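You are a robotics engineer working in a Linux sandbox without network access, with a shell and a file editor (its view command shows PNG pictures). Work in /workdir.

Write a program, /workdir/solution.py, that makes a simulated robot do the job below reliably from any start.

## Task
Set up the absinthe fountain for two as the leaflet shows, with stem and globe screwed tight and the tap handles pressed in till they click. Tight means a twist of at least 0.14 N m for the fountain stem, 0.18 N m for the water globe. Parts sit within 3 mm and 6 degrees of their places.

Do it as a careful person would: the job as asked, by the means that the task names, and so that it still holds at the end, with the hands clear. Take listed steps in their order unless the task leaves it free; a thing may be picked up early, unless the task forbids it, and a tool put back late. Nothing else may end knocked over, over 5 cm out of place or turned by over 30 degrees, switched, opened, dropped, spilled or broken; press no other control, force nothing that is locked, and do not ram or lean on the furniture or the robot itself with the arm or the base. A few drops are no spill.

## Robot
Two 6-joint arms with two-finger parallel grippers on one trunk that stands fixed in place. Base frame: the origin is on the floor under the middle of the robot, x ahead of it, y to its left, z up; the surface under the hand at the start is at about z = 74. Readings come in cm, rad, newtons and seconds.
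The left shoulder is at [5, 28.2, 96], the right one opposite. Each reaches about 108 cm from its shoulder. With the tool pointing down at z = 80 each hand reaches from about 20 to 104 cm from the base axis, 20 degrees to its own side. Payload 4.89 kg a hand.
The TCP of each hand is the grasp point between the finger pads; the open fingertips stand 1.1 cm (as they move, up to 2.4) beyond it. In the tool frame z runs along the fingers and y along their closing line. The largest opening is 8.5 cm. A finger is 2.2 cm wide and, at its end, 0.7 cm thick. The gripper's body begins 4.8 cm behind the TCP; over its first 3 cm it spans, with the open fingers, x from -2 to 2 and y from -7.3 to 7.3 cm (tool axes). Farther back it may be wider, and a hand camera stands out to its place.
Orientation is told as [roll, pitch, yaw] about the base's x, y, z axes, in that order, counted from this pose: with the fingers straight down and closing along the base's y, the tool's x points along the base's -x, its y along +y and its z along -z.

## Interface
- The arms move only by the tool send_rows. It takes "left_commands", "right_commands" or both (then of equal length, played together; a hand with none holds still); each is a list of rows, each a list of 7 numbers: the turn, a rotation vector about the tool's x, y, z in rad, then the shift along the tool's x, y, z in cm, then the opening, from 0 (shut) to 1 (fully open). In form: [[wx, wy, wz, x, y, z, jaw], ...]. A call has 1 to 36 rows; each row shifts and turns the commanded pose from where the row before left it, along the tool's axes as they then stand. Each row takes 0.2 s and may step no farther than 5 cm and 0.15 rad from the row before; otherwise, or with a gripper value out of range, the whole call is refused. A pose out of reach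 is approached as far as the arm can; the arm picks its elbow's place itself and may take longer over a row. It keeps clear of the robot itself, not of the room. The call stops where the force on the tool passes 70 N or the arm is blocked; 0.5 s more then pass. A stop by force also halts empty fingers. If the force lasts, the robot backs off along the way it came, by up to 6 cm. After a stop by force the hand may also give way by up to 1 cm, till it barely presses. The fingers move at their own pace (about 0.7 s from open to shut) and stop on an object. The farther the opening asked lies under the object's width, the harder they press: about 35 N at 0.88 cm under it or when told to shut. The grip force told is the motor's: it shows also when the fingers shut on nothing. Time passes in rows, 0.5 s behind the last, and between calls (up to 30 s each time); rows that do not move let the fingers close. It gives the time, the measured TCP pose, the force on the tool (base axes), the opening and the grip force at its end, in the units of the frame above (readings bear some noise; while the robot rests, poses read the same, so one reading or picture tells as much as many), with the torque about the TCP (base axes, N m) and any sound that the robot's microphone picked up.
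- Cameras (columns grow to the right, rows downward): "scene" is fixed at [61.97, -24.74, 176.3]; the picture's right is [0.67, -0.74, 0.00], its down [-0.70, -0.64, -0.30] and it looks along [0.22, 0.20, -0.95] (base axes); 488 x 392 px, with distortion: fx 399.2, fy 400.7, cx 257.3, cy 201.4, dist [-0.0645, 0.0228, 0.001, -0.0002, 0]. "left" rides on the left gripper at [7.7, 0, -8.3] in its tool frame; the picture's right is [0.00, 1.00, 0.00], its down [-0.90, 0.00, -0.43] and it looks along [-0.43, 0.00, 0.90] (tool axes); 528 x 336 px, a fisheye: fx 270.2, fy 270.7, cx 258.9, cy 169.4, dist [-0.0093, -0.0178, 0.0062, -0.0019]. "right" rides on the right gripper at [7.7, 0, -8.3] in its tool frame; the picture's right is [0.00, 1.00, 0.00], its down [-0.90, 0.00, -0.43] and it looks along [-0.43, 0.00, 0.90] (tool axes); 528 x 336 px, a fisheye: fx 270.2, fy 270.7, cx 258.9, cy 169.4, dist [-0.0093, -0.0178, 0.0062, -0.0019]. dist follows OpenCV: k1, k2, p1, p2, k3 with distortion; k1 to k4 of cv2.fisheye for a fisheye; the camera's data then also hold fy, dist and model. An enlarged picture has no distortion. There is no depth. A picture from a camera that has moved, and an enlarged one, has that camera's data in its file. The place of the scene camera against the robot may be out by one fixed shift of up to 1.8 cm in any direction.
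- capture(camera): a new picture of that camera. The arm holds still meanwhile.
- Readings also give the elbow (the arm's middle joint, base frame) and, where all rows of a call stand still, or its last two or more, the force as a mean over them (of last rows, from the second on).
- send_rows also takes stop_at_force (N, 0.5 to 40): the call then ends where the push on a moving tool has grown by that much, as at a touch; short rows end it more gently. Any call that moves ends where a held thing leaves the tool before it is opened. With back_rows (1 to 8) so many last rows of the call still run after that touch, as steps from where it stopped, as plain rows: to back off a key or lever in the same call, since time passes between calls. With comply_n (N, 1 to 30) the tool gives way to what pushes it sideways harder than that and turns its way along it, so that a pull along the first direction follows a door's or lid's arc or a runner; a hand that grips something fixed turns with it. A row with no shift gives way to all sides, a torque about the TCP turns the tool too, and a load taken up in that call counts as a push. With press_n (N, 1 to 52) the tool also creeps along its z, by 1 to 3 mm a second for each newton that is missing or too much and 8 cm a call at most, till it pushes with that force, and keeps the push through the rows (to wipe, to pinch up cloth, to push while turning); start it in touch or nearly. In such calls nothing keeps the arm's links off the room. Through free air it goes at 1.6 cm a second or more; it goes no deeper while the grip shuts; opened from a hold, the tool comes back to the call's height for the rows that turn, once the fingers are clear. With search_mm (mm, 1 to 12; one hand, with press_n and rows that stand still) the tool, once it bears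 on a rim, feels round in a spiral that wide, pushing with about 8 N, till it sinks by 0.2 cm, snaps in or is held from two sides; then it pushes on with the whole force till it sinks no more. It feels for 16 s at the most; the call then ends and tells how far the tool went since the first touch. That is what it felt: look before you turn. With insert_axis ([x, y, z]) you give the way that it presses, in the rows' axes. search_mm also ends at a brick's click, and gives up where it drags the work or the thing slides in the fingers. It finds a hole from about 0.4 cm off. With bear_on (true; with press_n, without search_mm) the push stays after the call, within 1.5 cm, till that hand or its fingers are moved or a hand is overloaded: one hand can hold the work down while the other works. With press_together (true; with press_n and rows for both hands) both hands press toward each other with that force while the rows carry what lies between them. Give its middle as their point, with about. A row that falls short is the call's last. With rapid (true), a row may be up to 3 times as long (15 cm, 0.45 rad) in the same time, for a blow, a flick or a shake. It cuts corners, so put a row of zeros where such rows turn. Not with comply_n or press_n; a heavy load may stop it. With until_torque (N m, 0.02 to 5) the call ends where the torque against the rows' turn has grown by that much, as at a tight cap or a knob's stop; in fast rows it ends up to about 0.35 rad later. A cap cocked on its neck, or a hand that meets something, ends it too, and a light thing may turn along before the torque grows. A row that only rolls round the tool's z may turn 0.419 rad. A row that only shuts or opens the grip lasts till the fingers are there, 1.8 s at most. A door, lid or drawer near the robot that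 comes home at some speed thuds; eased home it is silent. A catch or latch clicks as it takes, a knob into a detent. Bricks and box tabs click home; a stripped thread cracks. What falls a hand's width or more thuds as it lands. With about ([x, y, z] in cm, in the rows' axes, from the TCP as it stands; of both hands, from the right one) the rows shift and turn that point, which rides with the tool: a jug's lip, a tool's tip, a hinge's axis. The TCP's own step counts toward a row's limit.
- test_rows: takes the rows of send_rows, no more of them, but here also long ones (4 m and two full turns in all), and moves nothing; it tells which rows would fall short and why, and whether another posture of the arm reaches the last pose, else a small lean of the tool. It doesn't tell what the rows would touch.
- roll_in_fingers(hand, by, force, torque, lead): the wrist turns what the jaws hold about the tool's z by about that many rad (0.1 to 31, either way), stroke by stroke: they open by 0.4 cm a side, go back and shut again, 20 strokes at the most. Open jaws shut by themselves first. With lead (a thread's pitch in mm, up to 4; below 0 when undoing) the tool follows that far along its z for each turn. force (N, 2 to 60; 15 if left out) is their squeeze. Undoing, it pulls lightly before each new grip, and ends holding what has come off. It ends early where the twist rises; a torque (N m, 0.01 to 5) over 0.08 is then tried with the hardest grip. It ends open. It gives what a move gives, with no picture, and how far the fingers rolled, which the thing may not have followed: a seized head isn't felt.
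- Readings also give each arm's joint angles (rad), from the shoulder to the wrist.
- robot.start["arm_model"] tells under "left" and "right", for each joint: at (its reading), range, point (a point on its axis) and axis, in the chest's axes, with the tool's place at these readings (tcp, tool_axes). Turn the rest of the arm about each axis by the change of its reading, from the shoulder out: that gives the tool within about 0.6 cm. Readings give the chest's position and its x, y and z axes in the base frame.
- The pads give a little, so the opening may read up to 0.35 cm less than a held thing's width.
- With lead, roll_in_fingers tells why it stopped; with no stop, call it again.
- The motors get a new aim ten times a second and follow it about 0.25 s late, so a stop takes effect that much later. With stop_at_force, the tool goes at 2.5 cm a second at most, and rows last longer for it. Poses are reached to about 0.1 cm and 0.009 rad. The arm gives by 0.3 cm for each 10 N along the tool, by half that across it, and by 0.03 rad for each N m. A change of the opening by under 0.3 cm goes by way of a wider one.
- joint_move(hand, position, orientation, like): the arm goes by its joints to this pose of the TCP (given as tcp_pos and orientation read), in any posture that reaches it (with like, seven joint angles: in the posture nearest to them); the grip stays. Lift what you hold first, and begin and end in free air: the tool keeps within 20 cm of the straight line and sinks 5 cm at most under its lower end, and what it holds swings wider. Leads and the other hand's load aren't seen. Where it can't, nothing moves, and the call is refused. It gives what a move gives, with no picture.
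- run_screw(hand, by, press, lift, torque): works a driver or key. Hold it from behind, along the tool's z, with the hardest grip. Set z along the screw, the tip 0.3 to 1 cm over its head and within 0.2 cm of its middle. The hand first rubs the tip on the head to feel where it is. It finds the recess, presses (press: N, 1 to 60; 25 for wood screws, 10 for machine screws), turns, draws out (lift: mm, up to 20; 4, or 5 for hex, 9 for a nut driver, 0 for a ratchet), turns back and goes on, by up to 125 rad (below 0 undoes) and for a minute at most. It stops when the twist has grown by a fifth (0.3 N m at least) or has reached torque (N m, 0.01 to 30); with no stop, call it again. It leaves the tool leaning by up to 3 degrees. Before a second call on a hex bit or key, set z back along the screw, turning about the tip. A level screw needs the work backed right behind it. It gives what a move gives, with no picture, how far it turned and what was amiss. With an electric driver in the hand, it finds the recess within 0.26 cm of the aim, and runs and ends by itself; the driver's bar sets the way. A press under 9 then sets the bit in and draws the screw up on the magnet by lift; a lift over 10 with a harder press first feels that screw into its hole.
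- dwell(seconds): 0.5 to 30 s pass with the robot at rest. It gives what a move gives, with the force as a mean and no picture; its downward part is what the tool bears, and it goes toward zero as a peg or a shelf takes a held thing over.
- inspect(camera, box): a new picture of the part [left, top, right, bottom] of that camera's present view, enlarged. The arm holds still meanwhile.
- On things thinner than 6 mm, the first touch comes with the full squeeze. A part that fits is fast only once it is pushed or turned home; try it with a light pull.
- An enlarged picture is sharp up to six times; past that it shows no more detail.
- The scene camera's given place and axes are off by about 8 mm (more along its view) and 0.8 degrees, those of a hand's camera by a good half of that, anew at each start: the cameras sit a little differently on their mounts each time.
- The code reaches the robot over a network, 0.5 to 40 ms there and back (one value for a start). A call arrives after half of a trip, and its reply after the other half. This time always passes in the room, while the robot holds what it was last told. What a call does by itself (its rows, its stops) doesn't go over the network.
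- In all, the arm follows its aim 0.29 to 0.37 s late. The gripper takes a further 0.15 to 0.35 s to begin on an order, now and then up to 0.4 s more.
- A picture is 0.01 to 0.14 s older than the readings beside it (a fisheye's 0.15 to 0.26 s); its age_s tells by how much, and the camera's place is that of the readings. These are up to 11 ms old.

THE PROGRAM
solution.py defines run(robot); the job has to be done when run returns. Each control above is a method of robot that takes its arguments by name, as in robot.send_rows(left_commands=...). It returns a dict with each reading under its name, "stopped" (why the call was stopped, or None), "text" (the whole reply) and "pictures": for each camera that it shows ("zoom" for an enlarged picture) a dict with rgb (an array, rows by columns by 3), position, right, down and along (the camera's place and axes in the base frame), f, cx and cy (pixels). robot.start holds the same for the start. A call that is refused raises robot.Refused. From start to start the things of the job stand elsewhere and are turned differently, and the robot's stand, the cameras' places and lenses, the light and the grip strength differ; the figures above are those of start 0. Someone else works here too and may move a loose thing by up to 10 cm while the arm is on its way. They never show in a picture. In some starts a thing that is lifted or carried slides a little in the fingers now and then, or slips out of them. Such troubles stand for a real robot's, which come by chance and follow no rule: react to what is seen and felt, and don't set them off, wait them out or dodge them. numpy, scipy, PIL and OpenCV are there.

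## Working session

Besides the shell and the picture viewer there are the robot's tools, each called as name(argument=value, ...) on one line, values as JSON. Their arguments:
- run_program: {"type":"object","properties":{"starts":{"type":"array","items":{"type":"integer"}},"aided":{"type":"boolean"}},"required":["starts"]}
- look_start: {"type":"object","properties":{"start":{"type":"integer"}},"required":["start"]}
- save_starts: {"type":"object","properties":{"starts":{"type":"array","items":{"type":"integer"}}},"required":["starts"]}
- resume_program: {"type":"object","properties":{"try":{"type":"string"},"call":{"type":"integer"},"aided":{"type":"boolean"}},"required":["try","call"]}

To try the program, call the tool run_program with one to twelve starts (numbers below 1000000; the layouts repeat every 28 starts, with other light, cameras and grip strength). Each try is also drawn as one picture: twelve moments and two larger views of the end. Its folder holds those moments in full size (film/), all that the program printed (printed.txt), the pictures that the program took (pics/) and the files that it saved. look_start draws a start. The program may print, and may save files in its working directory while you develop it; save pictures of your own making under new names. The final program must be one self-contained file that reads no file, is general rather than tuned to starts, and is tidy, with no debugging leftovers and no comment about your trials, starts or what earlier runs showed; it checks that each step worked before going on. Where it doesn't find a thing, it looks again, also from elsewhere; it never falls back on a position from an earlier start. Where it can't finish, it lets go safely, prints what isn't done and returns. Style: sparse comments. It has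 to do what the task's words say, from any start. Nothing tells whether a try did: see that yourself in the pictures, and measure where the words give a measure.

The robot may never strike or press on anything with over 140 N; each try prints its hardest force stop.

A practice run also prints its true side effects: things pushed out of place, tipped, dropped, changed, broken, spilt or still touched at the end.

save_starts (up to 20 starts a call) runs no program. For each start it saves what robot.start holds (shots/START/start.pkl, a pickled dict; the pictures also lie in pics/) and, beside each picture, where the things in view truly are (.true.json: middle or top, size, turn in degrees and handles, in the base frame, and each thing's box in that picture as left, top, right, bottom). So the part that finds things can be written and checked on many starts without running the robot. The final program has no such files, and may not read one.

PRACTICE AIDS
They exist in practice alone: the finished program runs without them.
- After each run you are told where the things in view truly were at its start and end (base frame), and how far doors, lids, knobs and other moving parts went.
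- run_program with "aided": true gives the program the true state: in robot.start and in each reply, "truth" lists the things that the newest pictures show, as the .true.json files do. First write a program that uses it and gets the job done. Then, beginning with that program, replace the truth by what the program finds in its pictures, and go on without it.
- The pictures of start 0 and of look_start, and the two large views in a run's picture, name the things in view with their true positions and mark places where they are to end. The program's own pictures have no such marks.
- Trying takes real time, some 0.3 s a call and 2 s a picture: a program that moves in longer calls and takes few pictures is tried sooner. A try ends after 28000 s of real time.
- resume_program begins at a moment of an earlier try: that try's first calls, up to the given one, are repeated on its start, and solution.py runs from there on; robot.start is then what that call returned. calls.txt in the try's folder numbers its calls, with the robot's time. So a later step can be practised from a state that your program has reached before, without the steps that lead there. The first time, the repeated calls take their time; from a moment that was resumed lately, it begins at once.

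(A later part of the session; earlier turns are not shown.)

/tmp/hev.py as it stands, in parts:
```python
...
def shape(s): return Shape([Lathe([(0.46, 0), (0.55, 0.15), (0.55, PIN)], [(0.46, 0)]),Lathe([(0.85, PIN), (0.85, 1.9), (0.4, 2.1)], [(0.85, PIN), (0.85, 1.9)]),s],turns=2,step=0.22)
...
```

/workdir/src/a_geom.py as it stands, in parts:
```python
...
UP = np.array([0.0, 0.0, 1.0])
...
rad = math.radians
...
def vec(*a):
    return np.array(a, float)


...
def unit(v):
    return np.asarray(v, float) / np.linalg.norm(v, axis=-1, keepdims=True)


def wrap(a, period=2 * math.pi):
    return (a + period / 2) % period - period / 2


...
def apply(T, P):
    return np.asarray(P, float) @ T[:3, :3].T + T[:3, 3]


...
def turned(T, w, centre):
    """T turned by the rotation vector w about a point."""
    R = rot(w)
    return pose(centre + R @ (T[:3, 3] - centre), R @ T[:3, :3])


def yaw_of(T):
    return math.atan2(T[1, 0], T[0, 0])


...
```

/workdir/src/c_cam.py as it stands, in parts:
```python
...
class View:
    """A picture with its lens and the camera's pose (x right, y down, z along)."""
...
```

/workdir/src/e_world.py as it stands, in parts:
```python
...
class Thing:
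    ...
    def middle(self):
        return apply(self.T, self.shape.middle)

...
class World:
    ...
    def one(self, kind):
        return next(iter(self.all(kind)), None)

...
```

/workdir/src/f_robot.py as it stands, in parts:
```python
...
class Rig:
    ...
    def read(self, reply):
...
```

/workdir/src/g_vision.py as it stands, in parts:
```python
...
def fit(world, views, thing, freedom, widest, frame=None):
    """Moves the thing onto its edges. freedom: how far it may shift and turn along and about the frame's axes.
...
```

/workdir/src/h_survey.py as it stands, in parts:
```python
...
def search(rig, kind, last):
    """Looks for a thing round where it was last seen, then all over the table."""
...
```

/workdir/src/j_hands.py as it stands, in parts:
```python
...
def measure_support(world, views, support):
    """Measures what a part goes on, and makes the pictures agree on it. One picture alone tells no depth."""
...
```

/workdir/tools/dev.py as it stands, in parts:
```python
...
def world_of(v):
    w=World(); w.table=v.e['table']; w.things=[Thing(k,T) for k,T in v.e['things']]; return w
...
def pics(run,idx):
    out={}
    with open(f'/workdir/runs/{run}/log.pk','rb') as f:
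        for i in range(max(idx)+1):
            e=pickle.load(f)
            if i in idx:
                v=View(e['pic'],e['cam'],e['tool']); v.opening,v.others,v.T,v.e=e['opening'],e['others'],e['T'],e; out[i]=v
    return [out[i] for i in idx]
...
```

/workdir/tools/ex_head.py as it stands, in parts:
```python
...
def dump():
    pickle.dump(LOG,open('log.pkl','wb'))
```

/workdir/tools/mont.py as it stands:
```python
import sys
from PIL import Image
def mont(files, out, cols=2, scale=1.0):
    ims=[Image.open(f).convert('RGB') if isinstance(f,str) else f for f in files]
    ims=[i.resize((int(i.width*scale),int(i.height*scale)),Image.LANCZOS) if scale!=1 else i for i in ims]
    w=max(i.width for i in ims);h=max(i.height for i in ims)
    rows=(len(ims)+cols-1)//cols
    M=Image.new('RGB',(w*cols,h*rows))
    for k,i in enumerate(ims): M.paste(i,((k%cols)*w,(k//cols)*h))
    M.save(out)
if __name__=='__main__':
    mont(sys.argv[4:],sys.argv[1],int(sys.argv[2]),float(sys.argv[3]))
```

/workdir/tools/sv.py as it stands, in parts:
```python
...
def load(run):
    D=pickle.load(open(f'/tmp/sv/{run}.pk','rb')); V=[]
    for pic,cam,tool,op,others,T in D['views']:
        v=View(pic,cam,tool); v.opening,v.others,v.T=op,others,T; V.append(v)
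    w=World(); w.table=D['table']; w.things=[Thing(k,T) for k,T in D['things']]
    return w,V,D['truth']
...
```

```bash
cd /workdir; for s in 32 60 39 40 41 42; do echo == $s; grep -n "CHECK bar\|turn_back\|NUDGE\|look_again" runs/026_start$s/dbg.txt | cut -c1-200 | sed "s/'base'.*'crossbar'/bar/"; grep "fit bar" runs/026_start$s/dbg.txt | awk '{print $5,$6}' | grep , | uniq | tr '\n' ' '; echo; done
```

```text
== 32
216:[169 397s] > look_again
273:[205 464s] < CHECK bar seen True done True miss [0.0, 0.0, 0.0] [0.0, 0.0, 0.1]
395:[280 590s] > look_again
405:[284 599s] < CHECK bar seen True done True miss [0.0, 0.0, 0.0] [0.0, 0.0, -1.1]
536:[367 834s] > look_again
546:[371 842s] < CHECK bar seen True done False miss [0.01, 0.02, 0.12] [0.0, -0.0, -3.8]
549:[373 851s] > turn_back
567:[381 864s] NUDGE -1.9 0.27 {bar: 175.0, 'stem': -70.0, 'globe': -173.0}
569:[383 865s] NUDGE -1.9 0.26 {bar: 174.0, 'stem': -72.0, 'globe': -174.0}
571:[385 866s] NUDGE -1.9 0.24 {bar: 172.0, 'stem': -73.0, 'globe': -176.0}
573:[387 867s] NUDGE -1.9 0.22 {bar: 170.0, 'stem': -75.0, 'globe': -178.0}
575:[389 868s] NUDGE -1.9 0.28 {bar: 170.0, 'stem': -75.0, 'globe': -180.0}
577:[391 869s] NUDGE -1.9 0.33 {bar: 170.0, 'stem': -75.0, 'globe': 179.0}
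598:[394 872s] < CHECK bar seen True done False miss [0.02, -0.02, 0.08] [0.7, 1.9, -4.9]
601:[396 874s] NUDGE 1.6 -0.25 {bar: 171.0, 'stem': -74.0, 'globe': 179.0}
603:[398 875s] NUDGE 1.6 -0.29 {bar: 172.0, 'stem': -73.0, 'globe': -179.0}
605:[400 876s] NUDGE 1.6 -0.26 {bar: 174.0, 'stem': -71.0, 'globe': -178.0}
626:[404 881s] < CHECK bar seen True done True miss [0.0, 0.0, 0.0] [0.0, 0.0, -1.8]
631:[410 890s] > look_again
641:[414 898s] < CHECK bar seen True done False miss [-0.03, -0.06, 0.09] [0.6, 0.0, -6.0]
644:[416 906s] > turn_back
663:[425 920s] NUDGE -1.9 0.22 {bar: 172.0, 'stem': -73.0, 'globe': -179.0}
665:[427 921s] NUDGE -1.9 0.24 {bar: 171.0, 'stem': -75.0, 'globe': 179.0}
667:[429 922s] NUDGE -1.9 0.36 {bar: 170.0, 'stem': -75.0, 'globe': 178.0}
696:[432 926s] < CHECK bar seen True done False miss [0.03, -0.04, 0.07] [1.0, 1.3, -8.0]
699:[434 928s] NUDGE 2.0 -0.29 {bar: 170.0, 'stem': -75.0, 'globe': 178.0}
701:[436 928s] NUDGE 2.0 -0.24 {bar: 172.0, 'stem': -73.0, 'globe': -180.0}
703:[438 929s] NUDGE 2.0 -0.24 {bar: 174.0, 'stem': -71.0, 'globe': -178.0}
705:[440 930s] NUDGE 2.0 -0.22 {bar: 176.0, 'stem': -69.0, 'globe': -176.0}
717:[444 936s] < CHECK bar seen True done True miss [0.0, 0.0, 0.0] [0.0, 0.0, -2.0]
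722:[450 944s] > look_again
732:[454 952s] < CHECK bar seen True done True miss [0.0, 0.0, 0.0] [0.0, 0.0, -3.5]
737:[460 960s] > look_again
1090:[626 1255s] > look_again
1310:[757 1507s] < CHECK bar seen True done True miss [0.0, 0.0, 0.0] [0.0, 0.0, -3.7]
1509:[783 1507s] > look_again
[53, 54] [55, 56] [57, 58] [64, 65] [66, 67] [68, 69] [75, 76] [77, 78] [79, 80] [85, 86] [92, 93] [94, 95] [100, 101] [103, 104] [105, 106] [111, 112] [114, 115] [116, 117] [122, 123] [128, 129] [237, 238] [239, 240] [241, 242] [243, 244] [265, 266] 
== 60
214:[161 388s] > look_again
312:[211 479s] < CHECK bar seen True done True miss [0.0, 0.0, 0.0] [0.0, 0.0, 0.4]
557:[364 834s] > look_again
567:[368 843s] < CHECK bar seen True done False miss [-0.1, 0.02, 0.08] [0.9, 0.1, -3.2]
570:[370 851s] > turn_back
580:[378 864s] NUDGE -1.9 0.24 {bar: 175.0, 'stem': -25.0, 'globe': 176.0}
582:[380 865s] NUDGE -1.9 0.24 {bar: 174.0, 'stem': -26.0, 'globe': 174.0}
584:[382 866s] NUDGE -1.9 0.25 {bar: 172.0, 'stem': -28.0, 'globe': 173.0}
586:[384 867s] NUDGE -1.9 0.26 {bar: 170.0, 'stem': -30.0, 'globe': 170.0}
588:[386 868s] NUDGE -1.9 0.28 {bar: 168.0, 'stem': -32.0, 'globe': 169.0}
590:[388 869s] NUDGE -1.9 0.33 {bar: 168.0, 'stem': -32.0, 'globe': 167.0}
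611:[391 872s] < CHECK bar seen True done False miss [-0.04, -0.05, 0.1] [1.6, 0.0, -11.1]
614:[393 874s] NUDGE 2.0 -0.26 {bar: 169.0, 'stem': -31.0, 'globe': 168.0}
616:[395 875s] NUDGE 2.0 -0.27 {bar: 171.0, 'stem': -29.0, 'globe': 170.0}
618:[397 876s] NUDGE 2.0 -0.19 {bar: 173.0, 'stem': -26.0, 'globe': 172.0}
620:[399 876s] NUDGE 2.0 -0.25 {bar: 175.0, 'stem': -24.0, 'globe': 174.0}
629:[403 882s] < CHECK bar seen True done False miss [-0.07, -0.01, 0.07] [1.2, -0.3, -3.7]
634:[409 890s] > look_again
644:[413 898s] < CHECK bar seen True done False miss [-0.08, 0.03, 0.08] [1.3, -0.0, -3.6]
647:[415 906s] > turn_back
656:[422 918s] NUDGE -1.9 0.24 {bar: 174.0, 'stem': -26.0, 'globe': 173.0}
658:[424 919s] NUDGE -1.9 0.27 {bar: 173.0, 'stem': -27.0, 'globe': 171.0}
660:[426 920s] NUDGE -1.9 0.24 {bar: 170.0, 'stem': -29.0, 'globe': 169.0}
662:[428 921s] NUDGE -1.9 0.26 {bar: 169.0, 'stem': -31.0, 'globe': 167.0}
664:[430 922s] NUDGE -1.9 0.35 {bar: 168.0, 'stem': -32.0, 'globe': 166.0}
685:[433 926s] < CHECK bar seen True done False miss [-0.09, -0.05, 0.11] [1.4, -2.3, -14.5]
688:[435 927s] NUDGE 2.0 -0.24 {bar: 169.0, 'stem': -31.0, 'globe': 166.0}
690:[437 928s] NUDGE 2.0 -0.24 {bar: 171.0, 'stem': -28.0, 'globe': 169.0}
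692:[439 929s] NUDGE 2.0 -0.27 {bar: 173.0, 'stem': -27.0, 'globe': 170.0}
694:[441 930s] NUDGE 2.0 -0.26 {bar: 175.0, 'stem': -25.0, 'globe': 172.0}
715:[445 936s] < CHECK bar seen True done True miss [0.0, 0.0, 0.0] [0.0, 0.0, -4.6]
720:[451 944s] > look_again
730:[455 952s] < CHECK bar seen True done True miss [0.0, 0.0, 0.0] [0.0, 0.0, -4.1]
735:[461 960s] > look_again
1262:[715 1401s] < CHECK bar seen True done True miss [0.0, 0.0, 0.0] [0.0, 0.0, -4.6]
1409:[741 1401s] > look_again
[53, 54] [55, 56] [57, 58] [59, 60] [66, 67] [68, 69] [70, 71] [77, 78] [79, 80] [81, 82] [88, 89] [90, 91] [96, 97] [99, 100] [101, 102] [107, 108] [110, 111] [112, 113] [118, 119] [124, 125] [216, 217] [218, 219] [220, 221] [222, 223] [244, 245] 
== 39
132:[115 289s] > look_again
191:[152 356s] < CHECK bar seen True done True miss [0.0, 0.0, 0.0] [0.0, 0.0, -0.4]
432:[305 712s] > look_again
454:[309 720s] < CHECK bar seen True done False miss [-0.03, 0.04, 0.02] [0.6, -0.3, -3.4]
457:[311 727s] > turn_back
475:[319 739s] NUDGE -1.9 0.23 {bar: -141.0, 'stem': -36.0, 'globe': -117.0}
477:[321 740s] NUDGE -1.9 0.22 {bar: -143.0, 'stem': -37.0, 'globe': -119.0}
479:[323 741s] NUDGE -1.9 0.25 {bar: -144.0, 'stem': -39.0, 'globe': -121.0}
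481:[325 742s] NUDGE -1.9 0.29 {bar: -144.0, 'stem': -39.0, 'globe': -123.0}
483:[327 743s] NUDGE -1.9 0.34 {bar: -144.0, 'stem': -39.0, 'globe': -125.0}
504:[330 747s] < CHECK bar seen True done False miss [-0.01, -0.01, 0.01] [-0.2, 0.4, -4.1]
507:[332 748s] NUDGE 1.4 -0.26 {bar: -144.0, 'stem': -38.0, 'globe': -124.0}
509:[334 749s] NUDGE 1.4 -0.26 {bar: -143.0, 'stem': -37.0, 'globe': -123.0}
511:[336 750s] NUDGE 1.4 -0.25 {bar: -141.0, 'stem': -36.0, 'globe': -121.0}
532:[340 756s] < CHECK bar seen True done True miss [0.0, 0.0, 0.0] [0.0, 0.0, -1.4]
537:[346 764s] > look_again
559:[350 771s] < CHECK bar seen True done False miss [-0.01, 0.02, 0.04] [0.5, -0.1, -4.5]
562:[352 779s] > turn_back
571:[359 790s] NUDGE -1.9 0.24 {bar: -142.0, 'stem': -37.0, 'globe': -123.0}
573:[361 791s] NUDGE -1.9 0.26 {bar: -144.0, 'stem': -39.0, 'globe': -125.0}
575:[363 792s] NUDGE -1.9 0.41 {bar: -145.0, 'stem': -39.0, 'globe': -126.0}
604:[366 796s] < CHECK bar seen True done False miss [0.04, 0.11, 0.25] [2.4, -0.2, -7.8]
607:[368 798s] NUDGE 2.0 -0.25 {bar: -144.0, 'stem': -38.0, 'globe': -126.0}
609:[370 798s] NUDGE 2.0 -0.25 {bar: -142.0, 'stem': -36.0, 'globe': -123.0}
611:[372 799s] NUDGE 2.0 -0.26 {bar: -140.0, 'stem': -34.0, 'globe': -122.0}
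613:[374 800s] NUDGE 2.0 -0.22 {bar: -138.0, 'stem': -32.0, 'globe': -120.0}
634:[378 806s] < CHECK bar seen True done True miss [0.0, 0.0, 0.0] [0.0, 0.0, -2.7]
639:[384 814s] > look_again
692:[405 852s] > look_again
702:[409 859s] < CHECK bar seen True done True miss [0.0, 0.0, 0.0] [0.0, 0.0, -4.1]
707:[415 866s] > look_again
993:[562 1134s] > look_again
1073:[596 1193s] > look_again
1185:[632 1255s] > look_again
1393:[730 1423s] < CHECK bar seen True done True miss [0.0, 0.0, 0.0] [0.0, 0.0, -4.4]
[39, 40] [41, 42] [43, 44] [50, 51] [52, 53] [54, 55] [61, 62] [63, 64] [65, 66] [72, 73] [74, 75] [80, 81] [83, 84] [85, 86] [91, 92] [94, 95] [96, 97] [102, 103] [109, 110] [115, 116] [243, 244] [245, 246] [247, 248] [249, 250] 
== 40
126:[109 288s] > look_again
199:[141 351s] < CHECK bar seen True done True miss [0.0, 0.0, 0.0] [0.0, 0.0, -0.3]
499:[313 800s] > look_again
521:[317 808s] < CHECK bar seen True done False miss [-0.01, -0.04, 0.03] [-0.2, 0.2, -3.4]
524:[319 817s] > turn_back
541:[326 828s] NUDGE -1.9 0.26 {bar: 85.0, 'stem': 53.0, 'globe': -48.0}
543:[328 830s] NUDGE -1.9 0.27 {bar: 83.0, 'stem': 51.0, 'globe': -50.0}
545:[330 830s] NUDGE -1.9 0.27 {bar: 81.0, 'stem': 49.0, 'globe': -52.0}
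547:[332 831s] NUDGE -1.9 0.28 {bar: 81.0, 'stem': 49.0, 'globe': -54.0}
549:[334 832s] NUDGE -1.9 0.38 {bar: 81.0, 'stem': 49.0, 'globe': -56.0}
570:[337 836s] < CHECK bar seen True done False miss [-0.01, -0.01, -0.05] [-0.3, 0.5, -3.9]
573:[339 838s] NUDGE 1.9 -0.3 {bar: 83.0, 'stem': 50.0, 'globe': -55.0}
575:[341 839s] NUDGE 1.9 -0.24 {bar: 84.0, 'stem': 52.0, 'globe': -53.0}
596:[345 844s] < CHECK bar seen True done True miss [0.0, 0.0, 0.0] [0.0, 0.0, -0.4]
601:[351 853s] > look_again
623:[355 861s] < CHECK bar seen True done False miss [-0.02, -0.04, 0.07] [0.5, -0.5, -2.7]
626:[357 870s] > turn_back
643:[364 882s] NUDGE -1.9 0.22 {bar: 82.0, 'stem': 50.0, 'globe': -55.0}
645:[366 883s] NUDGE -1.9 0.34 {bar: 81.0, 'stem': 49.0, 'globe': -56.0}
666:[369 887s] < CHECK bar seen True done True miss [0.0, 0.0, 0.0] [0.0, 0.0, -3.5]
669:[371 889s] NUDGE 1.7 -0.24 {bar: 82.0, 'stem': 50.0, 'globe': -56.0}
671:[373 890s] NUDGE 1.7 -0.23 {bar: 84.0, 'stem': 51.0, 'globe': -54.0}
692:[377 896s] < CHECK bar seen True done True miss [0.0, 0.0, 0.0] [0.0, 0.0, -1.0]
697:[383 904s] > look_again
719:[387 912s] < CHECK bar seen True done True miss [0.0, 0.0, 0.0] [0.0, 0.0, -2.3]
724:[393 921s] > look_again
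939:[517 1181s] > look_again
1245:[691 1493s] > look_again
1349:[735 1570s] < CHECK bar seen True done False miss [-0.01, -0.06, 0.02] [-0.0, -0.3, -6.4]
1495:[761 1570s] > look_again
1517:[765 1583s] < CHECK bar seen True done True miss [0.0, 0.0, 0.0] [0.0, 0.0, -4.3]
[39, 40] [41, 42] [43, 44] [50, 51] [52, 53] [54, 55] [72, 73] [74, 75] [76, 77] [83, 84] [85, 86] [91, 92] [94, 95] [96, 97] [102, 103] [105, 106] [107, 108] [113, 114] [119, 120] [248, 249] [250, 251] [252, 253] [254, 255] [276, 277] 
== 41
134:[113 299s] > look_again
231:[145 367s] < CHECK bar seen True done True miss [0.0, 0.0, 0.0] [0.0, 0.0, -0.7]
501:[301 756s] > look_again
523:[305 764s] < CHECK bar seen True done False miss [0.01, 0.03, 0.08] [0.4, 0.0, -4.5]
526:[307 773s] > turn_back
544:[315 786s] NUDGE -1.9 0.27 {bar: 78.0, 'stem': 75.0, 'globe': -130.0}
546:[317 787s] NUDGE -1.9 0.26 {bar: 76.0, 'stem': 73.0, 'globe': -132.0}
548:[319 788s] NUDGE -1.9 0.22 {bar: 74.0, 'stem': 72.0, 'globe': -134.0}
550:[321 789s] NUDGE -1.9 0.29 {bar: 73.0, 'stem': 70.0, 'globe': -135.0}
552:[323 790s] NUDGE -1.9 0.34 {bar: 73.0, 'stem': 70.0, 'globe': -137.0}
581:[326 794s] < CHECK bar seen True done False miss [-0.03, 0.06, 0.0] [0.6, -0.3, -3.0]
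584:[328 796s] NUDGE 1.5 -0.25 {bar: 73.0, 'stem': 71.0, 'globe': -137.0}
586:[330 797s] NUDGE 1.5 -0.27 {bar: 75.0, 'stem': 72.0, 'globe': -135.0}
615:[334 803s] < CHECK bar seen True done False miss [-0.02, -0.02, 0.08] [-0.6, -0.2, -10.5]
620:[340 812s] > look_again
673:[361 856s] > look_again
683:[365 864s] < CHECK bar seen True done False miss [-0.02, 0.02, 0.1] [0.2, 0.5, -10.6]
686:[367 873s] > turn_back
695:[374 885s] NUDGE -1.9 0.35 {bar: 73.0, 'stem': 70.0, 'globe': -138.0}
724:[377 889s] < CHECK bar seen True done False miss [0.03, 0.07, -0.01] [-0.3, 0.4, -11.8]
727:[379 891s] NUDGE 2.0 -0.23 {bar: 74.0, 'stem': 71.0, 'globe': -137.0}
729:[381 892s] NUDGE 2.0 -0.22 {bar: 76.0, 'stem': 73.0, 'globe': -135.0}
731:[383 893s] NUDGE 2.0 -0.26 {bar: 77.0, 'stem': 75.0, 'globe': -133.0}
733:[385 894s] NUDGE 2.0 -0.22 {bar: 79.0, 'stem': 77.0, 'globe': -131.0}
754:[389 900s] < CHECK bar seen True done True miss [-0.0, -0.0, 0.0] [0.0, 0.0, -4.9]
759:[395 909s] > look_again
789:[399 917s] < CHECK bar seen True done True miss [0.0, 0.0, 0.0] [0.0, 0.0, -4.7]
794:[405 926s] > look_again
1024:[536 1192s] > look_again
1420:[700 1479s] > look_again
1536:[742 1556s] < CHECK bar seen True done True miss [0.0, 0.0, 0.0] [0.0, 0.0, -4.9]
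[39, 40] [41, 42] [43, 44] [50, 51] [52, 53] [54, 55] [61, 62] [63, 64] [65, 66] [72, 73] [74, 75] [80, 81] [83, 84] [85, 86] [91, 92] [98, 99] [101, 102] [103, 104] [109, 110] [115, 116] [237, 238] [239, 240] [241, 242] [243, 244] 
== 42
134:[116 294s] > look_again
208:[159 372s] < CHECK bar seen True done True miss [0.0, 0.0, 0.0] [0.0, 0.0, 0.3]
475:[307 719s] > look_again
497:[311 726s] < CHECK bar seen True done False miss [0.02, -0.05, 0.05] [0.1, 1.1, -3.9]
500:[313 735s] > turn_back
518:[321 748s] NUDGE -1.9 0.3 {bar: -6.0, 'stem': -92.0, 'globe': -84.0}
538:[324 751s] < CHECK bar seen True done False miss [-0.01, -0.02, 0.04] [1.0, -0.0, -6.5]
541:[326 752s] NUDGE 1.6 -0.26 {bar: -6.0, 'stem': -92.0, 'globe': -84.0}
543:[328 753s] NUDGE 1.6 -0.26 {bar: -4.0, 'stem': -90.0, 'globe': -82.0}
545:[330 754s] NUDGE 1.6 -0.28 {bar: -3.0, 'stem': -89.0, 'globe': -81.0}
547:[332 755s] NUDGE 1.6 -0.28 {bar: -1.0, 'stem': -87.0, 'globe': -79.0}
556:[336 760s] < CHECK bar seen True done True miss [0.0, 0.0, 0.0] [0.0, 0.0, -1.7]
561:[342 768s] > look_again
571:[346 775s] < CHECK bar seen True done True miss [0.0, 0.0, 0.0] [0.0, 0.0, -1.5]
576:[352 782s] > look_again
904:[516 1059s] > look_again
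1184:[651 1308s] < CHECK bar seen True done True miss [0.0, 0.0, 0.0] [0.0, 0.0, -2.1]
[39, 40] [41, 42] [43, 44] [50, 51] [52, 53] [54, 55] [61, 62] [63, 64] [65, 66] [72, 73] [74, 75] [80, 81] [83, 84] [85, 86] [91, 92] [97, 98] [207, 208] [209, 210] [211, 212] [213, 214] 
```

```bash
cd /workdir; grep -n "TWIST\b\|FIRM\|STEM_PLAY\|^TURN\|TURN =" src/*.py | head -20; cat > /tmp/by1.py <<'E'
import os,re
os.environ['OMP_NUM_THREADS']='1'
exec(open('/workdir/tools/dev.py').read())
cases=[]
for s in (32,60,39,40,41,42):
    run=f'026_start{s}'; L=open(f'/workdir/runs/{run}/dbg.txt').read().split('\n'); pairs=[]; last=None
    for l in L:
        m=re.search(r'fit bar \[(\d+), (\d+)\]',l)
        if m: last=(int(m[1]),int(m[2]))
        if 'CHECK bar' in l: pairs.append((last,float(l.split(',')[-1].strip(' ]'))))
    idx=sorted({i for p,_ in pairs for i in p}); V=dict(zip(idx,pics(run,idx)))
    for p,old in pairs:
        cases.append((s,p,old,[dict(e=V[i].e) for i in p]))
pickle.dump(cases,open('/tmp/barcases.pk','wb')); print(len(cases))
print(cases[1][3][0]['e']['truth'][:3])
E
timeout 500 python /tmp/by1.py; nproc
```

```text
src/i_plan.py:56:TWIST = {"stem": (0.14, 0.33), "globe": (0.18, 0.255)}
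src/i_plan.py:58:FIRM, STEM_PLAY = 0.3, rad(8)
src/i_plan.py:59:TURN = math.pi / 12
src/i_plan.py:84:    return 7.0 if thing.lies() and thing.kind in TWIST else LIFT
src/i_plan.py:265:    return end, end.worth(thing.kind in TWIST).max(-1, keepdims=True)
src/i_plan.py:271:    plan = best_plan(world, thing, start, end, whim, thing.kind in TWIST)
src/i_plan.py:286:    return best_plan(world, thing, stances, stances, whim, thing.kind in TWIST and not both_ways)
src/j_hands.py:217:    goals.insert(len(goals) if thing.kind in TWIST or tilt_of(plan.start) > 0.3 else 0, plan.start)
src/j_hands.py:246:    """Turns the held part by small steps, but no tighter than FIRM."""
src/j_hands.py:250:        if nudge(rig, hand, axis, turn / count) > FIRM:
src/j_hands.py:255:    least, wanted = TWIST[thing.kind]
src/k_job.py:138:        if thing.kind in TWIST:
src/k_job.py:182:        if thing.kind in TWIST:
src/k_job.py:189:        if thing.kind not in TWIST:
src/k_job.py:225:        turn = np.clip(lag, 0, STEM_PLAY)
53
[{'name': 'fountain base', 'centre': [83.0, -8.0, 76.6], 'size': [29.0, 11.0, 5.2], 'yaw': 180.0, 'tilt': 0, 'foot_top_z': [74.0, 79.2]}, {'name': 'tap crossbar', 'centre': [83.1, -8.0, 94.1], 'size': [20.1, 3.6, 2.2], 'yaw': 179.0, 'tilt': 0, 'foot_top_z': [93.0, 95.2]}, {'name': 'ice basket', 'centre': [75.4, 4.6, 75.9], 'size': [5.8, 5.8, 3.9], 'yaw': -22.0, 'tilt': 0, 'foot_top_z': [74.0, 77.9]}]
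2
```

```bash
cd /workdir; cat > /tmp/by2.py <<'E'
import os,re
os.environ['OMP_NUM_THREADS']='1'
exec(open('/workdir/tools/dev.py').read())
cases=pickle.load(open('/tmp/barcases.pk','rb'))
def mk(e):
    v=View(e['pic'],e['cam'],e['tool']); v.opening,v.others,v.T,v.e=e['opening'],e['others'],e['T'],e; return v
for s,p,old,E in cases:
    V=[mk(x['e']) for x in E]; w=world_of(V[0]); bar=w.one('bar'); stem=w.one('stem'); base=w.one('base')
    tr=[u for v in V for u in v.e['truth'] if u['name']=='tap crossbar']
    by=yaw_of(base.T); rel=lambda y: math.degrees(wrap(y-by,math.pi))
    true=rel(rad(tr[-1]['yaw'])) if tr else float('nan')
    try: measure_support(w,V,stem)
    except Lost: print('lost'); continue
    T0=bar.T; out=[]
    for d in (-9,-6,-3,0,3,6):
        bar.T=turned(T0,rad(d)*UP,apply(T0,bar.shape.middle))
        sh=fit(w,V,bar,vec(0.1,0.1,0.1,0.004,0.004,0.15),0.2)
        out.append((sh,rel(yaw_of(bar.T))))
    best=max(out)
    dips=[round(float(unit(v.T[:3,3]-bar.middle())[2]),2) for v in V]
    az=[round(math.degrees(wrap(math.atan2(*(v.T[:3,3]-bar.middle())[1::-1])-by,math.pi))) for v in V]
    print(s,p,f'prior {rel(yaw_of(T0)):.1f} true {true:.1f} old {old+0.3:.1f} new {best[1]:.1f} ({best[0]:.2f})','**' if abs(best[1]-true)>1.2 else '  ',' '.join(f'{y:.1f}/{sh:.2f}' for sh,y in out),dips,az,flush=True)
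E
timeout 550 python /tmp/by2.py
```

```text
32 (57, 58) prior 0.3 true -0.0 old 0.4 new 0.4 (0.58)    -9.3/0.23 -4.5/0.26 0.3/0.57 0.4/0.58 0.5/0.55 4.6/0.28 [0.6, 0.44] [-24, 45]
32 (85, 86) prior -0.9 true -1.0 old -0.8 new -0.8 (0.50)    -6.3/0.28 -4.4/0.30 -0.8/0.50 -0.8/0.50 -0.6/0.50 2.5/0.34 [0.35, 0.54] [-76, 30]
32 (100, 101) prior -0.9 true -3.0 old -3.5 new -3.6 (0.51)    -7.9/0.32 -6.0/0.37 -3.6/0.51 -3.4/0.50 -0.3/0.31 3.7/0.23 [0.34, 0.54] [74, -15]
32 (103, 104) prior -3.5 true -10.0 old -4.6 new -10.0 (0.61)    -10.1/0.61 -10.0/0.61 -8.6/0.46 -4.0/0.25 -0.0/0.21 2.6/0.23 [0.82, 0.35] [-42, 45]
32 (105, 106) prior 0.3 true -6.0 old -1.5 new -3.2 (0.40) ** -6.4/0.32 -5.9/0.35 -3.2/0.40 -1.2/0.38 2.7/0.25 4.8/0.21 [0.81, 0.36] [-38, 45]
32 (111, 112) prior -1.5 true -6.0 old -5.7 new -5.8 (0.56)    -6.1/0.51 -5.8/0.56 -5.8/0.56 -5.5/0.53 -1.8/0.31 3.8/0.21 [0.33, 0.35] [-61, 45]
32 (114, 115) prior -5.7 true -10.0 old -7.7 new -10.1 (0.58)    -14.3/0.30 -10.2/0.58 -10.1/0.58 -7.5/0.36 -3.2/0.28 0.1/0.25 [0.82, 0.53] [-43, 60]
32 (116, 117) prior 0.3 true -4.0 old -1.7 new -2.6 (0.44) ** -8.0/0.28 -3.4/0.42 -2.6/0.44 -1.1/0.43 2.5/0.26 5.9/0.27 [0.81, 0.53] [-35, 60]
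32 (122, 123) prior -1.7 true -4.0 old -3.2 new -3.2 (0.53)    -8.3/0.26 -5.7/0.31 -3.2/0.53 -3.0/0.51 0.5/0.37 4.5/0.27 [0.33, 0.54] [-75, 15]
32 (237, 238) prior -3.5 true -3.9 old -3.4 new -3.6 (0.49)    -9.6/0.20 -8.2/0.23 -3.7/0.49 -3.6/0.49 -1.4/0.23 1.9/0.21 [0.47, 0.53] [-35, 21]
60 (59, 60) prior 0.3 true 0.3 old 0.7 new 0.7 (0.53)    -8.5/0.22 -5.8/0.25 0.1/0.46 0.7/0.53 0.8/0.53 4.4/0.28 [0.59, 0.73] [-21, 90]
60 (96, 97) prior -0.1 true -3.0 old -2.9 new -2.9 (0.50)    -7.1/0.26 -2.9/0.50 -2.8/0.50 -2.6/0.49 -0.3/0.36 3.6/0.25 [0.34, 0.54] [-73, 31]
60 (99, 100) prior -2.9 true -11.0 old -10.8 new -10.5 (0.54)    -10.6/0.51 -10.5/0.54 -9.0/0.44 -3.8/0.28 -0.3/0.25 2.8/0.23 [0.82, 0.53] [-53, 60]
60 (101, 102) prior -2.8 true -4.0 old -3.4 new -3.3 (0.49)    -10.1/0.26 -4.7/0.37 -3.3/0.49 -3.3/0.49 -1.1/0.36 2.2/0.29 [0.81, 0.53] [-46, 60]
60 (107, 108) prior -3.4 true -4.0 old -3.3 new -3.3 (0.54)    -9.3/0.25 -6.7/0.30 -3.3/0.54 -3.3/0.54 -2.5/0.47 -0.2/0.36 [0.33, 0.53] [-74, 31]
60 (110, 111) prior -3.3 true -11.0 old -14.2 new -10.4 (0.54)    -10.6/0.52 -10.6/0.52 -10.4/0.54 -3.8/0.26 -2.0/0.24 1.8/0.20 [0.82, 0.53] [-54, 60]
60 (112, 113) prior -6.3 true -4.0 old -4.3 new -5.7 (0.41) ** -13.5/0.27 -12.0/0.28 -7.3/0.39 -5.7/0.41 -4.0/0.37 -2.4/0.28 [0.81, 0.53] [-47, 61]
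60 (118, 119) prior -4.3 true -4.0 old -3.8 new -3.8 (0.51)    -10.4/0.24 -8.6/0.25 -3.8/0.51 -3.8/0.51 -3.5/0.48 -0.1/0.32 [0.32, 0.54] [-73, 31]
60 (216, 217) prior -4.0 true -4.3 old -4.3 new -4.3 (0.55)    -10.9/0.23 -8.8/0.28 -4.3/0.55 -4.3/0.55 -4.3/0.54 1.6/0.23 [0.48, 0.53] [-34, 22]
39 (43, 44) prior 0.3 true -0.4 old -0.1 new -0.2 (0.57)    -8.2/0.24 -4.4/0.27 -0.2/0.57 -0.2/0.57 0.3/0.50 4.6/0.26 [0.5, 0.44] [-23, 60]
39 (80, 81) prior -0.8 true -4.4 old -3.1 new -4.3 (0.52)    -7.0/0.29 -4.4/0.52 -4.3/0.52 -2.7/0.39 1.7/0.24 4.8/0.23 [0.54, 0.34] [-74, 30]
39 (83, 84) prior -3.1 true -8.4 old -3.8 new -8.9 (0.47)    -11.4/0.31 -8.9/0.47 -8.4/0.41 -3.9/0.26 -0.7/0.24 2.7/0.27 [0.83, 0.53] [48, 15]
39 (85, 86) prior 0.3 true -5.4 old -1.1 new -5.7 (0.52)    -7.0/0.32 -5.7/0.52 -4.2/0.35 -0.3/0.25 3.1/0.26 5.7/0.21 [0.82, 0.53] [51, 15]
39 (91, 92) prior -1.1 true -5.4 old -4.2 new -5.5 (0.51)    -5.9/0.47 -5.6/0.51 -5.5/0.51 -3.2/0.35 1.0/0.26 4.1/0.21 [0.54, 0.34] [-75, 30]
39 (94, 95) prior -4.2 true -9.4 old -7.5 new -9.1 (0.50)    -12.3/0.29 -9.1/0.50 -9.1/0.50 -4.3/0.26 -1.9/0.29 1.6/0.27 [0.82, 0.53] [47, 15]
39 (96, 97) prior 0.3 true -2.4 old -2.4 new -1.4 (0.43)    -7.3/0.18 -5.1/0.19 -2.0/0.40 -1.4/0.43 2.7/0.19 4.4/0.21 [0.81, 0.52] [54, 15]
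39 (109, 110) prior -2.5 true -4.4 old -3.8 new -3.8 (0.50)    -11.2/0.21 -4.5/0.45 -3.9/0.50 -3.8/0.50 -2.1/0.37 3.2/0.23 [0.54, 0.34] [-74, 30]
39 (243, 244) prior -4.1 true -4.4 old -4.1 new -4.1 (0.50)    -12.5/0.24 -8.6/0.29 -5.0/0.42 -4.1/0.50 -2.5/0.32 -0.2/0.29 [0.56, 0.49] [-64, -5]
40 (43, 44) prior 0.3 true 0.6 old 0.0 new 0.1 (0.57)    -8.6/0.24 -3.8/0.33 -0.1/0.56 0.1/0.57 1.4/0.45 5.4/0.28 [0.48, 0.44] [23, -59]
40 (91, 92) prior 0.8 true -3.4 old -3.1 new -3.2 (0.51)    -8.8/0.23 -4.4/0.33 -3.2/0.51 -2.3/0.40 1.4/0.23 6.0/0.17 [0.52, 0.35] [61, -14]
40 (94, 95) prior -3.1 true -8.4 old -3.6 new -7.9 (0.53)    -10.4/0.32 -7.9/0.53 -7.8/0.52 -3.2/0.32 -1.3/0.28 2.5/0.26 [0.82, 0.53] [19, -28]
40 (96, 97) prior 0.3 true -5.4 old -0.1 new -5.8 (0.51)    -6.3/0.44 -5.8/0.51 -5.7/0.50 0.0/0.27 2.6/0.25 6.4/0.23 [0.81, 0.53] [22, -28]
40 (102, 103) prior -0.1 true -5.4 old -2.4 new -5.6 (0.49)    -9.2/0.27 -5.6/0.49 -5.3/0.45 -1.4/0.24 0.7/0.17 4.8/0.16 [0.52, 0.34] [60, -14]
40 (105, 106) prior -2.4 true -8.4 old -3.2 new -7.8 (0.53)    -9.7/0.28 -7.8/0.53 -7.6/0.51 -2.8/0.29 -0.8/0.25 2.6/0.25 [0.82, 0.53] [19, -29]
40 (107, 108) prior 0.3 true -5.4 old -0.7 new -6.3 (0.52)    -6.5/0.51 -6.3/0.52 -5.8/0.41 -0.3/0.27 3.3/0.25 6.0/0.23 [0.81, 0.53] [21, -29]
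40 (113, 114) prior -0.7 true -5.4 old -2.0 new -6.0 (0.49)    -9.6/0.29 -6.0/0.49 -5.1/0.40 -1.9/0.26 1.9/0.19 4.2/0.17 [0.53, 0.34] [60, -13]
40 (248, 249) prior -2.5 true -5.6 old -6.1 new -6.1 (0.51)    -8.9/0.28 -6.2/0.51 -6.1/0.51 -6.0/0.50 -1.5/0.23 2.9/0.20 [0.5, 0.5] [62, -61]
40 (276, 277) prior -2.5 true -5.6 old -4.0 new -6.3 (0.50)    -10.5/0.29 -7.4/0.36 -6.3/0.50 -3.4/0.29 -2.0/0.25 2.8/0.20 [0.53, 0.34] [61, -14]
41 (43, 44) prior 0.3 true -0.2 old -0.4 new -0.4 (0.49)    -7.9/0.22 -4.5/0.27 -0.7/0.44 -0.4/0.49 2.6/0.25 4.3/0.24 [0.97, 0.48] [18, -9]
41 (80, 81) prior -0.4 true -5.2 old -4.2 new -5.3 (0.48)    -10.1/0.23 -6.9/0.31 -5.3/0.48 -2.2/0.24 0.1/0.17 2.6/0.16 [0.55, 0.34] [67, -10]
41 (83, 84) prior -4.2 true -11.2 old -2.7 new -11.4 (0.39)    -11.7/0.38 -11.4/0.39 -9.5/0.23 -3.3/0.24 -0.9/0.26 -0.4/0.26 [0.83, 0.54] [30, -24]
41 (85, 86) prior 0.3 true -9.2 old -10.2 new -9.6 (0.36)    -9.6/0.36 -8.5/0.27 -2.6/0.19 2.7/0.20 4.7/0.20 5.3/0.19 [0.82, 0.54] [33, -24]
41 (98, 99) prior -9.8 true -10.7 old -10.3 new -10.8 (0.48)    -17.3/0.17 -13.4/0.27 -10.8/0.48 -10.5/0.48 -8.0/0.26 -4.3/0.19 [0.54, 0.34] [67, 6]
41 (101, 102) prior -10.3 true -10.7 old -11.5 new -11.3 (0.48)    -19.6/0.27 -15.7/0.31 -11.4/0.46 -11.3/0.48 -10.3/0.35 -4.5/0.24 [0.83, 0.53] [34, -24]
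41 (103, 104) prior -3.5 true -4.7 old -4.6 new -4.7 (0.49)    -12.6/0.21 -8.6/0.24 -4.7/0.47 -4.7/0.49 -2.1/0.22 1.0/0.21 [0.82, 0.53] [41, -24]
41 (109, 110) prior -4.6 true -4.7 old -4.4 new -4.4 (0.49)    -13.8/0.22 -9.4/0.24 -7.1/0.29 -4.4/0.49 -4.3/0.48 -1.0/0.23 [0.54, 0.34] [67, -24]
41 (237, 238) prior -4.6 true -4.9 old -4.6 new -4.7 (0.45)    -12.1/0.18 -8.5/0.23 -4.8/0.44 -4.7/0.45 -4.5/0.43 -3.0/0.30 [0.49, 0.46] [75, -53]
42 (43, 44) prior 0.3 true 0.7 old 0.6 new 0.7 (0.50)    -7.6/0.28 -4.7/0.31 -1.7/0.35 0.7/0.50 2.9/0.39 6.0/0.32 [0.51, 0.03] [24, 0]
42 (80, 81) prior -0.5 true -6.3 old -3.6 new -6.3 (0.52)    -6.3/0.51 -6.3/0.52 -6.2/0.52 -3.3/0.29 0.7/0.24 3.5/0.21 [0.35, 0.35] [-45, 60]
42 (83, 84) prior -3.6 true -6.3 old -6.2 new -6.8 (0.44)    -10.7/0.26 -6.9/0.43 -6.8/0.44 -5.2/0.41 -1.1/0.25 1.2/0.24 [0.81, 0.53] [-52, 60]
42 (85, 86) prior 0.3 true -1.3 old -1.4 new -1.5 (0.51)    -7.1/0.24 -2.7/0.37 -1.5/0.51 -1.4/0.51 3.8/0.26 4.3/0.27 [0.8, 0.53] [-47, 60]
42 (91, 92) prior -1.4 true -1.3 old -1.2 new -1.3 (0.50)    -8.8/0.24 -6.2/0.27 -1.3/0.50 -1.2/0.50 -1.1/0.50 2.7/0.31 [0.33, 0.54] [-61, 45]
42 (207, 208) prior -1.6 true -1.6 old -1.8 new -1.8 (0.50)    -7.6/0.23 -6.1/0.27 -1.9/0.49 -1.8/0.50 -1.7/0.50 3.2/0.23 [0.52, 0.58] [-39, 24]
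```

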